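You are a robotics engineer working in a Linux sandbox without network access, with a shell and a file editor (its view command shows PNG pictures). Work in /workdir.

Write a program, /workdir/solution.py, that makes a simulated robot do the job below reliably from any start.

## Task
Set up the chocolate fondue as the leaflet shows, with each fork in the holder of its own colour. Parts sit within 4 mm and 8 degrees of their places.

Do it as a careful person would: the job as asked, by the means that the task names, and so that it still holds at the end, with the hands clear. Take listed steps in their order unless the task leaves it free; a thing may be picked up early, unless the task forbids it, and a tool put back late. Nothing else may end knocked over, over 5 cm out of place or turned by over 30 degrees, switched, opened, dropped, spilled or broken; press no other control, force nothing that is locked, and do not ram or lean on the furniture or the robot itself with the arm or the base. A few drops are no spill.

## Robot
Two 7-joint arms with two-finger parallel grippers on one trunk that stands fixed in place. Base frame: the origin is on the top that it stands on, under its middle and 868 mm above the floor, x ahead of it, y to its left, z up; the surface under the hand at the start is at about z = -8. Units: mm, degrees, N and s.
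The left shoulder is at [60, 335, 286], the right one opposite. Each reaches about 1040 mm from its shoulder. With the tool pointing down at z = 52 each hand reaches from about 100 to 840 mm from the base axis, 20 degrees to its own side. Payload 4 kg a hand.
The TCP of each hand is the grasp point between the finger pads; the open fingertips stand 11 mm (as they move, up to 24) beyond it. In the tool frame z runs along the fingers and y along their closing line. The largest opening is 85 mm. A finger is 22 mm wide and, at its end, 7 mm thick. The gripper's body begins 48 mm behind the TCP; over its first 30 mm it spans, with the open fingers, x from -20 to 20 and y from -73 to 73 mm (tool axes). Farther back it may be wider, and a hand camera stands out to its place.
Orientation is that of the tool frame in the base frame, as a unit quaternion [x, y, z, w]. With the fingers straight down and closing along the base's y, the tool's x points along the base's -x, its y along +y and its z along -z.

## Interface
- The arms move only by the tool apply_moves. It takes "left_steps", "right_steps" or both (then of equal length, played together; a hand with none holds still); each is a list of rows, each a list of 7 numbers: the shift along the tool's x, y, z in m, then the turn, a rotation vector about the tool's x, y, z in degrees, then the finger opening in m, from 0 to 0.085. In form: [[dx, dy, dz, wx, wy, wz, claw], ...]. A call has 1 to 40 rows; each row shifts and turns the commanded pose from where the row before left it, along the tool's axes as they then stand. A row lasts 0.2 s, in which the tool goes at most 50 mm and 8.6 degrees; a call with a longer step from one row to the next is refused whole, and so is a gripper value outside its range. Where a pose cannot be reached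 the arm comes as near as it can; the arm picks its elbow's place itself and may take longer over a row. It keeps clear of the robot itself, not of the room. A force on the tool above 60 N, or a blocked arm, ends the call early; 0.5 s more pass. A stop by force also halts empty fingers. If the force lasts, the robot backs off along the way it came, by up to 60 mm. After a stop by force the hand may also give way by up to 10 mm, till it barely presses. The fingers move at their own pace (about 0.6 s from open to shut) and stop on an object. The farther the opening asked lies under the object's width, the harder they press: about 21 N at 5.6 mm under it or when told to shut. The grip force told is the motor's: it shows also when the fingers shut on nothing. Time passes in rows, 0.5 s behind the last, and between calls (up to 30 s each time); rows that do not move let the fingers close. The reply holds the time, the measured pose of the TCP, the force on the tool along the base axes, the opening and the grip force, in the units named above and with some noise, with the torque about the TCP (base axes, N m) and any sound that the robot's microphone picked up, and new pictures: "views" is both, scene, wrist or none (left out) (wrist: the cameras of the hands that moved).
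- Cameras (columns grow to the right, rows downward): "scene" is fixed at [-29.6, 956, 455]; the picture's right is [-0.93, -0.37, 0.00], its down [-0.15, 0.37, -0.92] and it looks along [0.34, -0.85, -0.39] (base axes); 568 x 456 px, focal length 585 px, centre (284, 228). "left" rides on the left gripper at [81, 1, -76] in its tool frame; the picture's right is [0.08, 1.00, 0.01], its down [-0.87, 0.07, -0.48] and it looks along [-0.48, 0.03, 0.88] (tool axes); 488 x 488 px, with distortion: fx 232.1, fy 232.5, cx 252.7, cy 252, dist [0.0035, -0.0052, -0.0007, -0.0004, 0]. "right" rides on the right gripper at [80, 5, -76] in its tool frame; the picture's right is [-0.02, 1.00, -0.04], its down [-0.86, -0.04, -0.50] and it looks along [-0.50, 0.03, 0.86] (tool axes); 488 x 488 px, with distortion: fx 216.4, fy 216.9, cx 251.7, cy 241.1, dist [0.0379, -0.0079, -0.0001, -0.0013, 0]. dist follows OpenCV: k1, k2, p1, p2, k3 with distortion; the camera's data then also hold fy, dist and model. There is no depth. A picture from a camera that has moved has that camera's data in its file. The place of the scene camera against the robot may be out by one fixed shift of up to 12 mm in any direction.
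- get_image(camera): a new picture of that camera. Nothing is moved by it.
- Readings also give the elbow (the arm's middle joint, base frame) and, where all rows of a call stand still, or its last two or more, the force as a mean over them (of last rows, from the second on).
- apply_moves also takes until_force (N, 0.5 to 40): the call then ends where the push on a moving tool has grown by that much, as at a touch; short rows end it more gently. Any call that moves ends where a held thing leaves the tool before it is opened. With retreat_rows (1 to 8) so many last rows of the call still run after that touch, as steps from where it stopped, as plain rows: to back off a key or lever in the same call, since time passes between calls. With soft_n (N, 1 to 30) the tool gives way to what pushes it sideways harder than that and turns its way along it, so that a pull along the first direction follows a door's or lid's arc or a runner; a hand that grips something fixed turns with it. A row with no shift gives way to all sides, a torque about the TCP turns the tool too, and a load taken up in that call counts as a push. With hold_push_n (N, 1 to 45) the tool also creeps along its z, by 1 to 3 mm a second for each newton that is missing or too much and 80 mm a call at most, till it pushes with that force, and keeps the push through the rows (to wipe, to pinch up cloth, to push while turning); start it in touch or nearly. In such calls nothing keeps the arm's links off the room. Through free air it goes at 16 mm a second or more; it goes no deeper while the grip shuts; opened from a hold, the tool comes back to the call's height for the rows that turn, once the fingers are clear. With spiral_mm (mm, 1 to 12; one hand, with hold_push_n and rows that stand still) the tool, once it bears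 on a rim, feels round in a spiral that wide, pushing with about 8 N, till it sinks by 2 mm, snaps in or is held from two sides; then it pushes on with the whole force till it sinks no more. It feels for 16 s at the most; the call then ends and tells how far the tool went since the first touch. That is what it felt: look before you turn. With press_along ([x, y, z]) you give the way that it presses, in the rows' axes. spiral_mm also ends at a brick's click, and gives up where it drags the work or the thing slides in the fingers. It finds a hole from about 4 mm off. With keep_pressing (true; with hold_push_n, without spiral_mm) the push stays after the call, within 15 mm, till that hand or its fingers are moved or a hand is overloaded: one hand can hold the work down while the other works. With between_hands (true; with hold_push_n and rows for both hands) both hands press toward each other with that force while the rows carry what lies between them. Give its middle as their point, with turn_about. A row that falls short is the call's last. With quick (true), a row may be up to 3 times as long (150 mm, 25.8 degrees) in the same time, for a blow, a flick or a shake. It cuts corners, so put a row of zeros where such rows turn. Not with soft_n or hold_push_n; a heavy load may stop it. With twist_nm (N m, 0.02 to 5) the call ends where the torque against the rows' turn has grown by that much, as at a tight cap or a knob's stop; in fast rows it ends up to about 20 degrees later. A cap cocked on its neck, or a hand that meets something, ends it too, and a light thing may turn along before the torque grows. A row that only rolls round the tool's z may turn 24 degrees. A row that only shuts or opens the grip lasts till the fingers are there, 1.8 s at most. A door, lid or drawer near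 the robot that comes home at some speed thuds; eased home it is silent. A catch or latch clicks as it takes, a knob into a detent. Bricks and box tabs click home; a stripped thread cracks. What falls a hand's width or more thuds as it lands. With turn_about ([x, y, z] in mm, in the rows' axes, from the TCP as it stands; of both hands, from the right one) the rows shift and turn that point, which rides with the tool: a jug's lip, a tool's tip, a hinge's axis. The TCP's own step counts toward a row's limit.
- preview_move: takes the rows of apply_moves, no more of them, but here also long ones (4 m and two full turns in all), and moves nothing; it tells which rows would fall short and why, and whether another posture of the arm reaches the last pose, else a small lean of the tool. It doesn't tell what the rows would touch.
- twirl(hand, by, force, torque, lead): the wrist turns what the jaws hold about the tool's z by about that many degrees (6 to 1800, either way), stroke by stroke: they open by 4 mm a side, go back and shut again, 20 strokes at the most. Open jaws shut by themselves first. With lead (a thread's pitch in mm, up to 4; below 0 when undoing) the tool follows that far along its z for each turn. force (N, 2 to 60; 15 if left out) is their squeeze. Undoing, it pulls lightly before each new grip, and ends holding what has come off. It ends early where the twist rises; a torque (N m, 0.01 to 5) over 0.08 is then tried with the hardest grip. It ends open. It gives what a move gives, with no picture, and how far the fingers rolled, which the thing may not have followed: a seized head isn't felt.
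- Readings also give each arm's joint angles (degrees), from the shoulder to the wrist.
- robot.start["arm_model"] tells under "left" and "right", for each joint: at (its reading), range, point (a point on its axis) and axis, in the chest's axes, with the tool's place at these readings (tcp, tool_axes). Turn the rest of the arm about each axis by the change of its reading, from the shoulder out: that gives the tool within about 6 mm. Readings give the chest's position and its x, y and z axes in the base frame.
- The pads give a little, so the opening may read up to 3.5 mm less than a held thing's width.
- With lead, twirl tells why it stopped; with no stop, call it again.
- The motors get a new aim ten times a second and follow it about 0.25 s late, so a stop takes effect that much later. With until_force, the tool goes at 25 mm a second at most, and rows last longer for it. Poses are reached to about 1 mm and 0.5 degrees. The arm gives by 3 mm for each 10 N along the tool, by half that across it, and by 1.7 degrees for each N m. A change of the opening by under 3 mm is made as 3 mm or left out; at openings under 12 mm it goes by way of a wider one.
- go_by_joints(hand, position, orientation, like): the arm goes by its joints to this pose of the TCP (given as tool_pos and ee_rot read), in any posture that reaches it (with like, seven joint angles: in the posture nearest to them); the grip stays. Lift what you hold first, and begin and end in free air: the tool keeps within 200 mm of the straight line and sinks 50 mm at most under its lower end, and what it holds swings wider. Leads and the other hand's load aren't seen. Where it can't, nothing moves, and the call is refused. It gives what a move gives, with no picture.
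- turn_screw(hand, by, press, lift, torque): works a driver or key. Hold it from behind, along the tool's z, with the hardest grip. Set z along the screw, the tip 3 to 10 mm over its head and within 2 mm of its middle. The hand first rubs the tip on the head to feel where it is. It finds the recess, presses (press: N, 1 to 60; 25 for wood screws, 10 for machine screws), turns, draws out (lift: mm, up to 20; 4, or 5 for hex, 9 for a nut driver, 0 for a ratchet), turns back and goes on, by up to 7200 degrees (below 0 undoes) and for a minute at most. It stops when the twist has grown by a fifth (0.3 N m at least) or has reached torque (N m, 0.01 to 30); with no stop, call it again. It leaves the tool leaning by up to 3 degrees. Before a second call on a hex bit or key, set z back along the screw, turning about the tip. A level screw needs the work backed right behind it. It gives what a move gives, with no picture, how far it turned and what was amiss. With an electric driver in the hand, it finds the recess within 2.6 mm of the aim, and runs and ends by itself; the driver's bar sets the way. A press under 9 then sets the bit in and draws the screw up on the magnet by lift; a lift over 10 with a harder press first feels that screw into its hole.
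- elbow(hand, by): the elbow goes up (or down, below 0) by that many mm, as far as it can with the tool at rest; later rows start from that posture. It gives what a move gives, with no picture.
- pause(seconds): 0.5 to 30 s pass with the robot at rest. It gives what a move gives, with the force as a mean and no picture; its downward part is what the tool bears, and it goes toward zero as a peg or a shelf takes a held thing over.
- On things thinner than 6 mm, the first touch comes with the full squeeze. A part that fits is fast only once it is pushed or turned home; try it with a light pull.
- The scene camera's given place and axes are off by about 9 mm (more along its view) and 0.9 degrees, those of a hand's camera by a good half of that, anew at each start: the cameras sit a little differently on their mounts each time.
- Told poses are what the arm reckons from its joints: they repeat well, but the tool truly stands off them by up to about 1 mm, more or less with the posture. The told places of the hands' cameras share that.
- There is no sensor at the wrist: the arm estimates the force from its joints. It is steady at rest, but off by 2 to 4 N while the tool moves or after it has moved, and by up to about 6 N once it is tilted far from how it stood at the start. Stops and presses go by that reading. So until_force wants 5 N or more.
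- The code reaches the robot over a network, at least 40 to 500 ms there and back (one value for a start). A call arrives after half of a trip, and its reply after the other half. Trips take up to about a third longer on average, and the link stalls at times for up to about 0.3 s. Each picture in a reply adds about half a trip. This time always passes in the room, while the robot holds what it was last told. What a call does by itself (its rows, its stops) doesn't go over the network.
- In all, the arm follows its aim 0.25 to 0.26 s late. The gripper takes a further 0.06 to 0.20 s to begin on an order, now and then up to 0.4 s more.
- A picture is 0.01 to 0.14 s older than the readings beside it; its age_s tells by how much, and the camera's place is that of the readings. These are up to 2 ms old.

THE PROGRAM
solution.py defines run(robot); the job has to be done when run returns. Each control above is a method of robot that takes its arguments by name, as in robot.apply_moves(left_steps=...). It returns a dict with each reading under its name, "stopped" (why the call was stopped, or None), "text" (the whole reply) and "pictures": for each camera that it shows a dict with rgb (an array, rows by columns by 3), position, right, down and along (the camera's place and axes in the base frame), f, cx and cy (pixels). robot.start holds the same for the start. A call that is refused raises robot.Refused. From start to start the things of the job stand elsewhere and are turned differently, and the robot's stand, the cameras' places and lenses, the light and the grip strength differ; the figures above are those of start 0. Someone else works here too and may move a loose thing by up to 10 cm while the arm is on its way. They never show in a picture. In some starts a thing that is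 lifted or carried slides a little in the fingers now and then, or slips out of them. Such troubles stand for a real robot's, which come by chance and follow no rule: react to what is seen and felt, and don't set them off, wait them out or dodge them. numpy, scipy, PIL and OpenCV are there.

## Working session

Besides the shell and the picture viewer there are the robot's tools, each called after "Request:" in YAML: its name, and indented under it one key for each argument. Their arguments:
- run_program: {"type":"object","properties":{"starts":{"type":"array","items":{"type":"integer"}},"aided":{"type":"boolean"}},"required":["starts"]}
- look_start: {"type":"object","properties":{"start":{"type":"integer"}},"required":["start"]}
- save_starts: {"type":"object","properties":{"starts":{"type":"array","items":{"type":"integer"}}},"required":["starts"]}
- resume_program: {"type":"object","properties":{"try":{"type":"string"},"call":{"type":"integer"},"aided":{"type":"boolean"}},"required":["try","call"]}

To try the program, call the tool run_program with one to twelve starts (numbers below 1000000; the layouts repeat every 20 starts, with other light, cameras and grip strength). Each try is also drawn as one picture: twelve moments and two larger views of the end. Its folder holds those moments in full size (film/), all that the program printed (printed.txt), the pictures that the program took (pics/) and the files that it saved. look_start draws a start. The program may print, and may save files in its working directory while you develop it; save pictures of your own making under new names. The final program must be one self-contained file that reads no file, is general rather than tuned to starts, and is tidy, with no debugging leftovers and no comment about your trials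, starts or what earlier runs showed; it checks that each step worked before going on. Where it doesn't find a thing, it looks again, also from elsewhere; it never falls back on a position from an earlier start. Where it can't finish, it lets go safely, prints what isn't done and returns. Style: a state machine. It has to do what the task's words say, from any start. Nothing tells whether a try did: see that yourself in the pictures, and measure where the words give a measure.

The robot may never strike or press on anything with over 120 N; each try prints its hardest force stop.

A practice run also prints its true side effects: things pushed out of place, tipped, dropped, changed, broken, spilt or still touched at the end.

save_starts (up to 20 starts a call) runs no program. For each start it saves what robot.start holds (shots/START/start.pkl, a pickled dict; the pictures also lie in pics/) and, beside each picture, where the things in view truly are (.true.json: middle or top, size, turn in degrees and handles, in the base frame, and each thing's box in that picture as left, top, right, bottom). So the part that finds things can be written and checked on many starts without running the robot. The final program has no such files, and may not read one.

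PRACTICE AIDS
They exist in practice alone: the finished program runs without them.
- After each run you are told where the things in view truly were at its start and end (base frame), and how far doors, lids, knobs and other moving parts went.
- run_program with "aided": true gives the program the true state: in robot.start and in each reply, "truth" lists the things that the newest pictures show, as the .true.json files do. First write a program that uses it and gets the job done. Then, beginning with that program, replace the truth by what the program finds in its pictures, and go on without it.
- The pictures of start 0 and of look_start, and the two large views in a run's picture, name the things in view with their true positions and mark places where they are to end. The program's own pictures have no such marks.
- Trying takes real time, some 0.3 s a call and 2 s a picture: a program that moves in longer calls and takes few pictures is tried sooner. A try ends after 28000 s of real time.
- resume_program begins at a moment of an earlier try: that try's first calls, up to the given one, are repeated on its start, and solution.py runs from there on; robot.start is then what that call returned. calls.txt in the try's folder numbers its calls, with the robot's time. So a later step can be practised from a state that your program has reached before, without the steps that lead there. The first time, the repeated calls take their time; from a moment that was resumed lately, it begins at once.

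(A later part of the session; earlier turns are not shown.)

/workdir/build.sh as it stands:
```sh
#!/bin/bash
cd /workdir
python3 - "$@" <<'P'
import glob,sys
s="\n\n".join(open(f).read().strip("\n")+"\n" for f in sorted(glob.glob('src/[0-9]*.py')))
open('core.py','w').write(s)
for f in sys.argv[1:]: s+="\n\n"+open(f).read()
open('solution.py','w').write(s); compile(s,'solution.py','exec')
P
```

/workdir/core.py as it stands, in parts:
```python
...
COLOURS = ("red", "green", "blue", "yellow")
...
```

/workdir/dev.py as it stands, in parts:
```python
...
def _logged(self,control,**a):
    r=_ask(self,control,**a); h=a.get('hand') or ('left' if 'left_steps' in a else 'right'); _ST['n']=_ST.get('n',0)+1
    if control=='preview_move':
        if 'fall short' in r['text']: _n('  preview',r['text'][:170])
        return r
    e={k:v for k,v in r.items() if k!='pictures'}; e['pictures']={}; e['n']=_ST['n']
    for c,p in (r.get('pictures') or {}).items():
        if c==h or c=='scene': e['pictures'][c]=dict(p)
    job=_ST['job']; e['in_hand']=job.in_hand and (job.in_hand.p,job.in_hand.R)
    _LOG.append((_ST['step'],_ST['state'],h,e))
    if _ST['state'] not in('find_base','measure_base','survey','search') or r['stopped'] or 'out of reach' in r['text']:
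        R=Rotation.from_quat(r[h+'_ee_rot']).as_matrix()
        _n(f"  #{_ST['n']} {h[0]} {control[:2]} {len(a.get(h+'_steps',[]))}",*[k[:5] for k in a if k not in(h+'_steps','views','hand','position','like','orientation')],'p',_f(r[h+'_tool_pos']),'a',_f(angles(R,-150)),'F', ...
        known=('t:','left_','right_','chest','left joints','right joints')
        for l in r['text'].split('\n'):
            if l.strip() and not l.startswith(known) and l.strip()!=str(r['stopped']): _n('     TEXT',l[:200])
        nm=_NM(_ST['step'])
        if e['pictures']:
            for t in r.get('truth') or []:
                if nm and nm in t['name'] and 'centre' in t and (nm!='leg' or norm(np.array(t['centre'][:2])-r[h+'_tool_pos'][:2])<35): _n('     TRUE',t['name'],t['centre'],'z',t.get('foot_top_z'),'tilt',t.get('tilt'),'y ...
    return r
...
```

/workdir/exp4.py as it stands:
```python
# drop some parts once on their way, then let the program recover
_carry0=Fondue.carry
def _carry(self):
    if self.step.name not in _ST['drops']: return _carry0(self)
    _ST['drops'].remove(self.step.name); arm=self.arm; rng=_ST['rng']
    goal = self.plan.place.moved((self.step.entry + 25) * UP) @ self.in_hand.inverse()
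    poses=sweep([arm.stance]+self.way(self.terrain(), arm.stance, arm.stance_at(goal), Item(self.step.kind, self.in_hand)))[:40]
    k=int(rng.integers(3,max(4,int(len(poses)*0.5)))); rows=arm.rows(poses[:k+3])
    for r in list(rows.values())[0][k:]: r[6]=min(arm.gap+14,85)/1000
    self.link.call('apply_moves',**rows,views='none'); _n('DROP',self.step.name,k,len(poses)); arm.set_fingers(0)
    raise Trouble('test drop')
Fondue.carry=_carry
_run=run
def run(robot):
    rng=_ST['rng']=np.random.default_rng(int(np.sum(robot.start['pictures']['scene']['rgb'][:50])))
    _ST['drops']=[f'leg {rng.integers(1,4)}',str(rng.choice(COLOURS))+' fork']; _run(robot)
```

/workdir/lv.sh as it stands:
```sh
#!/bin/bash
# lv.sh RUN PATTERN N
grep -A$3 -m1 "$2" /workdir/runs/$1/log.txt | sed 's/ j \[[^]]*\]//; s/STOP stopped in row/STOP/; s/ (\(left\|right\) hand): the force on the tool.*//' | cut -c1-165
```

Request:
run_program:
  starts: [10,11]
  aided: true

```text
start 10: the program ran to its end; ended at 838 s after 390 calls; force stops 0; side effects: none; picture: runs/016_start10/film.png
truly, at the start (base frame, mm): burner cup middle [246.0, 383.0, 20.0], turned 88.0 degrees; fuel paste tub middle [216.0, 232.0, 24.0], turned 128.0 degrees; flame ring middle [197.0, 164.0, 16.0], turned 12.0 degrees; iron leg middle [258.0, 162.0, 56.0], turned 83.0 degrees; iron leg middle [292.0, 135.0, 56.0], turned -123.0 degrees; iron leg middle [377.0, 129.0, 56.0], turned -52.0 degrees; pot ring middle [313.0, 274.0, 23.0], turned -85.0 degrees; chocolate pot middle [345.0, -383.0, 40.0], turned -134.0 degrees; green dipping fork middle [230.0, -229.0, 83.0], turned -85.0 degrees; red dipping fork middle [235.0, -288.0, 83.0], turned -85.0 degrees; blue dipping fork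 middle [240.0, -347.0, 83.0], turned -85.0 degrees; yellow dipping fork middle [246.0, -406.0, 83.0], turned -85.0 degrees; nutcracker lever middle [612.0, 305.0, 217.0], turned to -0.0 degrees (shut 0.0, open 62.0); citrus press lever middle [596.0, 554.0, 340.0], turned to -0.0 degrees (shut 0.0, open 65.0); orange half middle [304.0, 494.0, 26.0], turned 95.0 degrees; citrus press middle [555.0, 551.0, 96.0], turned -85.0 degrees
truly, at the end (base frame, mm): flame ring middle [267.0, -27.0, 60.0], turned 6.0 degrees; iron leg middle [327.0, -22.0, 74.0], turned 103.0 degrees; iron leg middle [231.0, 23.0, 74.0], turned 152.0 degrees; iron leg middle [241.0, -83.0, 74.0], turned -32.0 degrees; pot ring middle [276.0, -26.0, 115.0], turned -85.0 degrees; chocolate pot middle [269.0, -53.0, 138.0], turned -86.0 degrees; green dipping fork middle [236.0, -144.0, 101.0], turned 12.0 degrees; red dipping fork middle [298.0, 89.0, 101.0], turned -22.0 degrees; blue dipping fork middle [314.0, -137.0, 101.0], turned -95.0 degrees; yellow dipping fork middle [219.0, 81.0, 101.0], turned -65.0 degrees; raclette pan middle [177.0, 779.0, 6.0], turned 5.0 degrees; raclette pan middle [80.0, 771.0, 6.0], turned 5.0 degrees; raclette pan middle [275.0, 788.0, 6.0], turned 5.0 degrees; orange half middle [289.0, 662.0, 26.0], turned 95.0 degrees
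truly, parts that move: nutcracker lever turns from 0 (shut) to 62 (open) degrees: -0 at the start, -0 to -0 on the way, -0 at the end; citrus press lever turns from 0 (shut) to 65 (open) degrees: -0 at the start, -0 to -0 on the way, -0 at the end; oat flaker crank turns from 0 (shut) to 360 (open) degrees: 0 at the start, 0 to 0 on the way, 0 at the end
The leg may have moved.
flame ring: the fingers shut to 0.0 mm
The fondue is set up.

start 11: the program ran to its end; ended at 759 s after 349 calls; force stops 0; side effects: none; picture: runs/016_start11/film.png
truly, at the start (base frame, mm): burner cup middle [401.0, 331.0, 19.0], turned 30.0 degrees; fuel paste tub middle [267.0, 398.0, 18.0], turned 66.0 degrees; flame ring middle [292.0, 303.0, 16.0], turned 154.0 degrees; iron leg middle [325.0, 150.0, 54.0], turned 106.0 degrees; iron leg middle [375.0, 143.0, 54.0], turned 123.0 degrees; iron leg middle [436.0, 101.0, 54.0], turned -124.0 degrees; pot ring middle [395.0, 239.0, 22.0], turned -96.0 degrees; chocolate pot middle [319.0, -403.0, 39.0], turned -126.0 degrees; green dipping fork middle [225.0, -212.0, 79.0], turned -96.0 degrees; red dipping fork middle [219.0, -268.0, 79.0], turned -96.0 degrees; blue dipping fork middle [213.0, -323.0, 79.0], turned -96.0 degrees; yellow dipping fork middle [207.0, -379.0, 79.0], turned -96.0 degrees; nutcracker lever middle [694.0, 227.0, 197.0], turned to -0.0 degrees (shut 0.0, open 62.0); citrus press lever middle [728.0, 475.0, 326.0], turned to -0.0 degrees (shut 0.0, open 65.0); granite base middle [296.0, -32.0, 34.0], turned -96.0 degrees; leaflet middle [555.0, -149.0, 128.0], turned -96.0 degrees
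truly, at the end (base frame, mm): iron leg middle [272.0, 21.0, 70.0], turned 27.0 degrees; iron leg middle [262.0, -78.0, 70.0], turned 140.0 degrees; pot ring middle [293.0, -23.0, 110.0], turned 24.0 degrees; chocolate pot middle [294.0, -57.0, 132.0], turned -96.0 degrees; green dipping fork middle [248.0, -129.0, 96.0], turned -74.0 degrees; red dipping fork middle [343.0, 71.0, 96.0], turned -135.0 degrees; blue dipping fork middle [321.0, -142.0, 96.0], turned -177.0 degrees; yellow dipping fork middle [270.0, 73.0, 96.0], turned 32.0 degrees; oat flaker crank middle [655.0, -563.0, 93.0], turned to 0.0 degrees (shut 0.0, open 360.0)
truly, parts that move: nutcracker lever turns from 0 (shut) to 62 (open) degrees: -0 at the start, -0 to -0 on the way, -0 at the end; citrus press lever turns from 0 (shut) to 65 (open) degrees: -0 at the start, -0 to -0 on the way, -0 at the end; oat flaker crank turns from 0 (shut) to 360 (open) degrees: 0 at the start, 0 to 0 on the way, 0 at the end
The fondue is set up.
```

```bash
cd /workdir; python3 rep.py 016; grep -n "==\|INSPECT\|PRINT\|fallen\|standing" runs/016_start10/log.txt | cut -c1-170 | awk 'NR>12' | head -90
```

```text
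016_start10 forks 3.6/2 3.1/2 3.5/2 2.8/2 | 
016_start11 forks 3.0/2 2.6/2 2.6/2 3.2/2 | 
22:   standing pot 0.85 [362.6 -364.0 5.5] lean 0.4 yaw -133.8
23:   standing red fork 0.80 [235.1 -288.2 6.2] lean 0.1 yaw -0.0
24:   standing yellow fork 0.84 [245.6 -406.4 6.3] lean 0.2 yaw -0.0
25:   standing green fork 0.83 [229.0 -229.0 6.3] lean 0.4 yaw -0.0
26:   standing blue fork 0.85 [240.4 -347.5 6.2] lean 0.2 yaw -0.2
39:==  choose t=159.9
41:== burner cup approach t=159.9
57:== burner cup grasp t=178.6
68:== burner cup lift t=185.0
75:== burner cup carry t=188.0
83:== burner cup seat t=194.3
95:== burner cup release t=200.1
100:== burner cup verify t=205.4
108:== burner cup choose t=207.4
110:== fuel tub approach t=207.4
122:PRINT The leg may have moved.
123:   INSPECT leg mid [291.8 134.3 58.5] lean 0
144:   standing leg 0.98 [291.9 133.7 6.0] lean 0.4 yaw 0.0
145:   INSPECTED ('[292.1 133.9 55.5]', np.float64(0.4), '[0.01 0.00 1.00]')
146:== fuel tub choose t=230.0
148:== fuel tub approach t=230.0
166:== fuel tub grasp t=238.9
177:== fuel tub lift t=244.9
184:== fuel tub carry t=247.9
192:== fuel tub seat t=253.4
204:== fuel tub release t=261.2
209:== fuel tub verify t=266.4
217:== fuel tub choose t=268.6
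219:== flame ring approach t=268.6
236:== flame ring grasp t=283.6
243:PRINT flame ring: the fingers shut to 0.0 mm
244:== flame ring recover t=289.7
249:== flame ring search t=294.0
254:   standing flame ring 0.90 [171.6 242.6 7.4] lean 0.3 yaw 12.1
265:== flame ring choose t=328.7
275:== flame ring approach t=344.6
291:== flame ring grasp t=356.6
302:== flame ring lift t=363.0
309:== flame ring carry t=366.0
317:== flame ring seat t=371.3
329:== flame ring release t=377.8
334:== flame ring verify t=383.4
342:== flame ring choose t=385.2
344:== leg 1 approach t=385.2
360:== leg 1 grasp t=401.0
371:== leg 1 lift t=406.1
378:== leg 1 carry t=409.2
386:== leg 1 seat t=414.6
398:== leg 1 release t=421.6
403:== leg 1 verify t=428.1
411:== leg 1 choose t=430.2
413:== leg 2 approach t=430.2
428:== leg 2 grasp t=443.7
439:== leg 2 lift t=448.4
446:== leg 2 carry t=451.4
454:== leg 2 seat t=456.1
466:== leg 2 release t=463.1
471:== leg 2 verify t=469.8
479:== leg 2 choose t=471.9
481:== leg 3 approach t=471.9
493:== leg 3 grasp t=484.2
504:== leg 3 lift t=488.7
511:== leg 3 carry t=491.8
519:== leg 3 seat t=497.1
531:== leg 3 release t=504.3
536:== leg 3 verify t=510.8
544:== leg 3 choose t=513.0
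546:== pot ring approach t=513.0
560:== pot ring grasp t=523.4
571:== pot ring lift t=528.9
578:== pot ring carry t=532.1
586:== pot ring seat t=537.5
598:== pot ring release t=544.6
603:== pot ring verify t=549.8
611:== pot ring choose t=552.0
613:== pot approach t=552.0
631:== pot grasp t=562.3
642:== pot lift t=568.6
649:== pot carry t=571.9
657:== pot seat t=577.7
669:== pot release t=585.1
674:== pot verify t=591.0
682:== pot choose t=593.6
684:== red fork approach t=593.6
703:== red fork grasp t=610.8
714:== red fork lift t=616.8
721:== red fork carry t=619.8
729:== red fork seat t=626.3
741:== red fork centre t=636.1
744:== red fork release t=637.3
```

View /workdir/runs/016_start10/film.png

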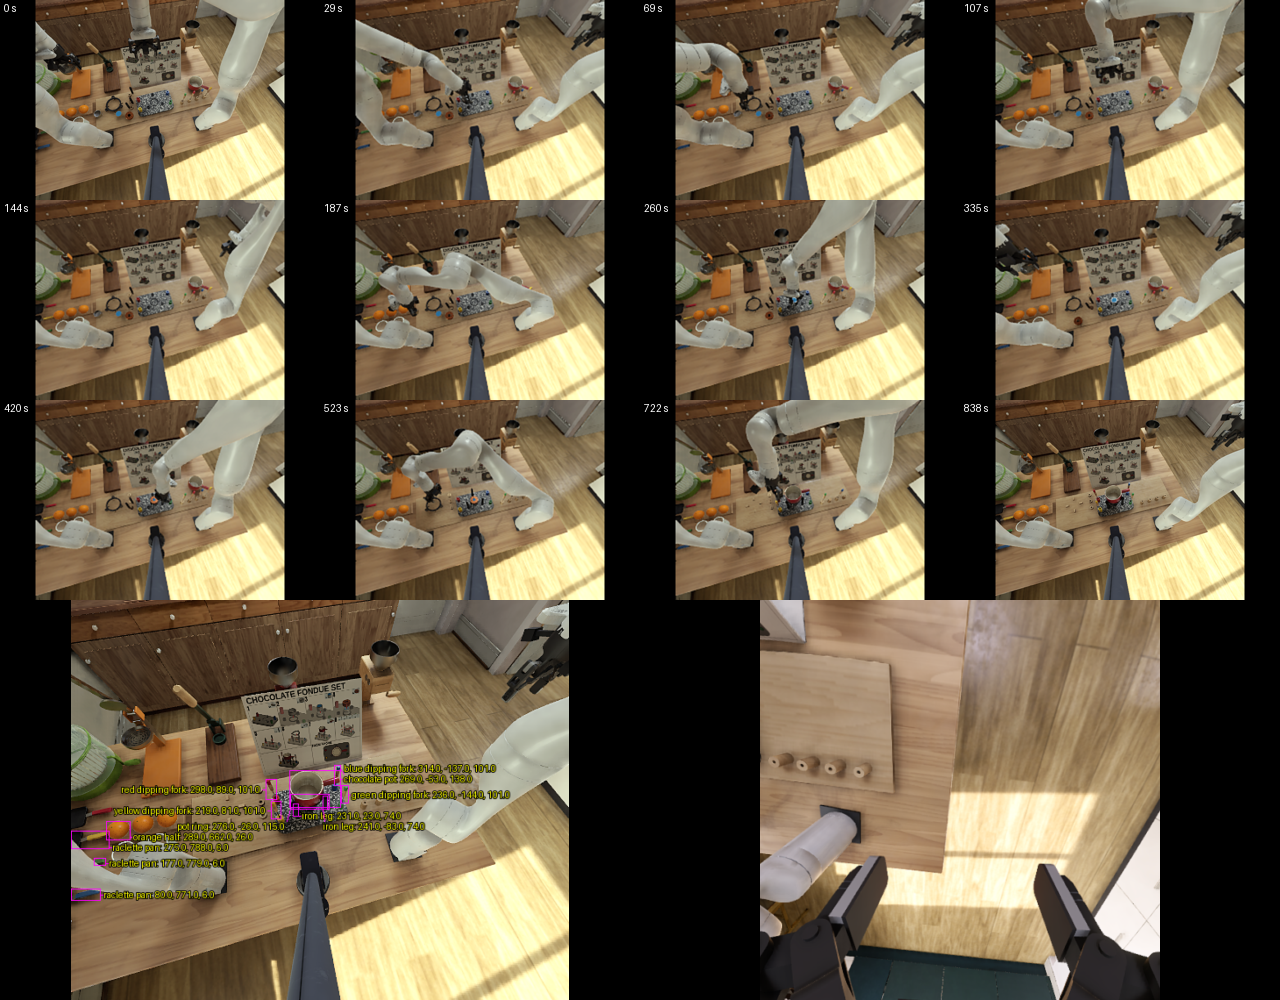

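```bash
cd /workdir && ./lv.sh 016_start10 "fuel tub approach" 13; ./lv.sh 016_start10 "flame ring approach" 25; ./lv.sh 016_start10 " audit" 45 | grep -v "^  #"
```

```text
== fuel tub approach t=207.4
  #90 r ap 14 p [214.9 231.6 184.1] a [-67.4 -4.5 -0.5] F [-0.4 0.3 1.1] gap 70.0  
     TEXT head pan, tilt: [-10.2, 63.3]
  #91 r ap 1 p [215.0 231.5 184.2] a [-67.4 -4.6 -0.5] F [-0.4 0.2 1.1] gap 70.0  PIC
     TEXT head pan, tilt: [-10.2, 63.3]
     TRUE fuel paste tub [216.0, 232.0, 24.0] z [7.0, 40.0] tilt 0 yaw 128.0
   confirm fuel tub v1 sup 0.88 n 94 d [0.9 -0.2 -0.1] -> [216.7 231.2 7.2] lean 0.4 yaw 0.0 mid [216.7 231.3 24.1]
   confirm flame ring v1 sup 0.90 n 89 d [0.4 0.2 -0.2] -> [197.0 163.9 7.2] lean 0.4 yaw 12.4 mid [197.0 163.8 16.2]
   confirm leg v1 sup 0.72 n 87 d [0.9 -0.5 0.0] -> [259.1 161.3 7.5] lean 0.4 yaw 0.0 mid [259.3 161.0 57.0]
   confirm leg v1 sup 0.00 n 0 None
   confirm leg v1 sup 0.61 n 90 False
   confirm pot ring v1 sup 0.97 n 205 d [0.9 -0.3 -0.4] -> [304.2 272.8 18.3] lean 0.1 yaw 35.1 mid [304.2 272.8 22.1]
PRINT The leg may have moved.
   INSPECT leg mid [291.8 134.3 58.5] lean 0
== flame ring approach t=268.6
  #122 r ap 34 p [196.3 164.3 185.3] a [-220.2 -4.8 -0.2] F [-0.9 -0.1 1.1] gap 70.0  
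     TEXT head pan, tilt: [-10.2, 63.3]
  #123 r ap 1 p [196.3 164.2 185.5] a [-220.2 -4.8 -0.2] F [-0.9 -0.1 1.1] gap 70.0  PIC
     TEXT head pan, tilt: [-10.2, 63.3]
     TRUE flame ring [197.0, 164.0, 16.0] z [7.0, 26.0] tilt 0 yaw 12.0
   confirm flame ring v1 sup 0.82 n 91 d [0.8 -0.2 -0.2] -> [197.4 163.5 7.3] lean 0.4 yaw 12.4 mid [197.4 163.6 16.2]
   confirm leg v1 sup 0.93 n 60 d [0.6 0.7 -0.1] -> [258.9 162.5 7.4] lean 0.3 yaw 0.0 mid [259.0 162.3 56.9]
   confirm leg v1 sup 0.92 n 64 d [0.6 0.1 -0.0] -> [377.7 128.8 8.0] lean 0.3 yaw -0.0 mid [378.0 128.8 57.5]
   confirm pot ring v1 sup 0.97 n 198 d [1.0 -0.4 -0.4] -> [304.3 272.7 18.3] lean 0.4 yaw 35.0 mid [304.3 272.8 22.1]
  #124 r ap 11 until p [196.9 163.8 90.7] a [-220.2 -5.0 0.3] F [-1.4 0.6 1.3] gap 70.0  
     TEXT head pan, tilt: [-10.2, 63.3]
  #125 r ap 1 p [196.9 163.9 91.0] a [-220.2 -5.0 0.3] F [-1.4 0.8 1.3] gap 70.0  PIC
     TEXT head pan, tilt: [-10.2, 63.3]
     TRUE flame ring [197.0, 164.0, 16.0] z [7.0, 26.0] tilt 0 yaw 12.0
   confirm flame ring v1 sup 0.97 n 89 d [0.4 -0.1 -0.4] -> [197.0 163.7 7.1] lean 0.2 yaw 12.4 mid [197.0 163.7 16.0]
   confirm flame ring v2 sup 0.89 n 180 d [0.5 -0.1 -0.4] -> [197.1 163.6 7.1] lean 0.3 yaw 12.4 mid [197.2 163.7 16.0]
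== flame ring grasp t=283.6
  #126 r ap 2 p [196.9 163.9 91.0] a [-220.2 -5.0 0.3] F [-1.4 0.8 1.3] gap 80.1  
     TEXT head pan, tilt: [-10.2, 63.3]
  #127 r ap 13 until p [196.9 162.4 31.7] a [-220.2 -5.0 0.3] F [-0.2 0.0 0.8] gap 80.1  
     TEXT head pan, tilt: [-10.2, 63.3]
  #128 r ap 2 p [196.9 163.2 31.7] a [-219.9 -5.1 0.3] F [-0.7 -0.3 1.0] gap 0.0  
     TEXT head pan, tilt: [-10.2, 63.3]
PRINT flame ring: the fingers shut to 0.0 mm
== flame ring recover t=289.7
==  audit t=810.1
     TEXT head pan, tilt: [-10.2, 63.3]
     TEXT head pan, tilt: [-10.2, 63.3]
     TEXT head pan, tilt: [-10.2, 63.3]
     TEXT head pan, tilt: [-10.2, 63.3]
     TEXT head pan, tilt: [-10.2, 63.3]
     TEXT head pan, tilt: [-10.2, 63.3]
     TEXT head pan, tilt: [-10.2, 63.3]
     TEXT head pan, tilt: [-10.2, 63.3]
   base seen ('[-0.02 -0.08 0.16]', 0.05)
   base seen ('[0.15 0.05 0.15]', 0.05)
   base seen ('[-0.17 -0.06 0.38]', -0.03)
   base seen ('[-0.15 -0.40 0.13]', -0.01)
   confirm pot v4 sup 0.85 n 512 d [-0.5 0.4 0.1] -> [266.7 -26.3 103.3] lean 0.6 yaw -84.9 mid [267.0 -26.5 136.7]
   confirm red fork v4 sup 0.88 n 369 d [0.9 1.1 -0.1] -> [296.3 87.1 24.5] lean 1.9 yaw 65.1 mid [298.4 88.5 101.4]
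   confirm yellow fork v4 sup 0.90 n 378 d [-0.1 0.4 0.0] -> [216.9 80.5 24.6] lean 2.0 yaw 20.1 mid [219.5 81.0 101.5]
   confirm green fork v4 sup 0.88 n 360 d [-0.5 -1.9 -0.0] -> [236.8 -142.6 24.5] lean 1.4 yaw 95.1 mid [236.6 -144.5 101.5]
   confirm blue fork v4 sup 1.00 n 403 d [0.3 -1.5 0.3] -> [316.4 -136.3 24.8] lean 1.6 yaw -10.0 mid [314.5 -137.3 101.8]
==  finish t=824.0
     TEXT head pan, tilt: [-10.2, 63.3]
     TEXT head pan, tilt: [-10.2, 63.3]
     TEXT head pan, tilt: [-10.2, 63.3]
PRINT The fondue is set up.
```

```bash
cd /workdir && sed -i "s/known=('t:','left_','right_','chest','left joints','right joints')/known=('t:','left_','right_','chest','left joints','right joints','head pan')/" dev.py && ls runs && python3 rep.py 014 013 012 2>&1 | tail -20; df -h . | tail -1; du -sh runs
```

```text
002_start0
003_start0
004_start0
005_start0
005_start1
005_start2
005_start3
005_start4
005_start5
005_start6
005_start7
005_start8
005_start9
006_start10
006_start11
006_start12
006_start13
006_start14
006_start15
006_start16
006_start17
006_start18
006_start19
007_start13
008_start0
008_start2
008_start3
009_start0
010_start0
010_start1
010_start2
010_start8
011_start0
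011_start1
011_start2
011_start8
012_start2
013_start2
014_start1
014_start13
014_start14
014_start17
014_start3
014_start4
014_start5
014_start6
014_start7
014_start9
015_start20
015_start22
015_start25
015_start27
015_start28
015_start30
016_start10
016_start11
Traceback (most recent call last):
  File "/workdir/rep.py", line 6, in <module>
    D=pickle.load(open(d+'/log.pkl','rb')); p,R,s=D['bases']['left']; b=Pose(p,R); ref=None; o=[]; last={}; lastc=None
                  ~~~~^^^^^^^^^^^^^^^^^^^
FileNotFoundError: [Errno 2] No such file or directory: 'runs/012_start2/log.pkl'
/dev/vda        252G  3.5G   78G   5% /
2.0G	runs
```

```bash
cd /workdir && python3 rep.py 014 2>&1 | tail -20
```

```text
014_start1 forks 2.8/2 2.6/2 3.2/2 2.6/2 | SLIP pot ring/carry#242 z161
014_start13 forks 142.8/0 86.2/0 200.6/0 271.5/0 | slide fuel tub/seat#108 [-1 -2  1] tilt0; slide leg 1/lift#148 [ 0  1 17] tilt0; slide leg 1/seat#187 [-2 -1  0] tilt2; slide leg 1/seat#206 [2 1 0] tilt2; slide leg 1/seat#256 [-2 -2  0] tilt2; slide leg 1/seat#280 [3 1 0] tilt2; slide leg 1/seat#303 [-3  0  0] tilt2
014_start14 forks 2.5/3 3.1/2 3.6/2 1.7/0 | 
014_start17 forks 3.3/2 86.0/0 209.7/3 259.2/0 | 
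014_start3 forks 141.0/0 84.4/0 197.8/0 253.7/0 | 
014_start4 forks 2.3/2 4.4/3 3.9/2 3.9/3 | 
014_start5 forks 3.0/2 5.1/5 3.1/2 3.4/2 | 
014_start6 forks 3.4/2 3.1/2 2.7/2 2.7/2 | 
014_start7 forks 2.7/2 4.5/4 2.0/2 3.3/2 | 
014_start9 forks 4.9/5 2.1/2 3.9/3 3.3/2 | 
```

```bash
cd /workdir && python3 - <<'E'
import re
s=open('exp4.py').read()
s=s.replace("""_ST['drops']=[f'leg {rng.integers(1,4)}',str(rng.choice(COLOURS))+' fork']""","""_ST['drops']=[[f'leg {rng.integers(1,4)}',str(rng.choice(['burner cup','fuel tub','flame ring']))][int(rng.integers(2))],[str(rng.choice(COLOURS))+' fork',str(rng.choice(['pot ring','pot']))][int(rng.random()<.3)]]""")
s=s.replace("k=int(rng.integers(3,max(4,int(len(poses)*0.5))))","k=int(rng.integers(0,max(4,int(len(poses)*0.35))))")
open('exp4.py','w').write(s)
E
./build.sh dev.py exp4.py
```

```text
(no output)
```

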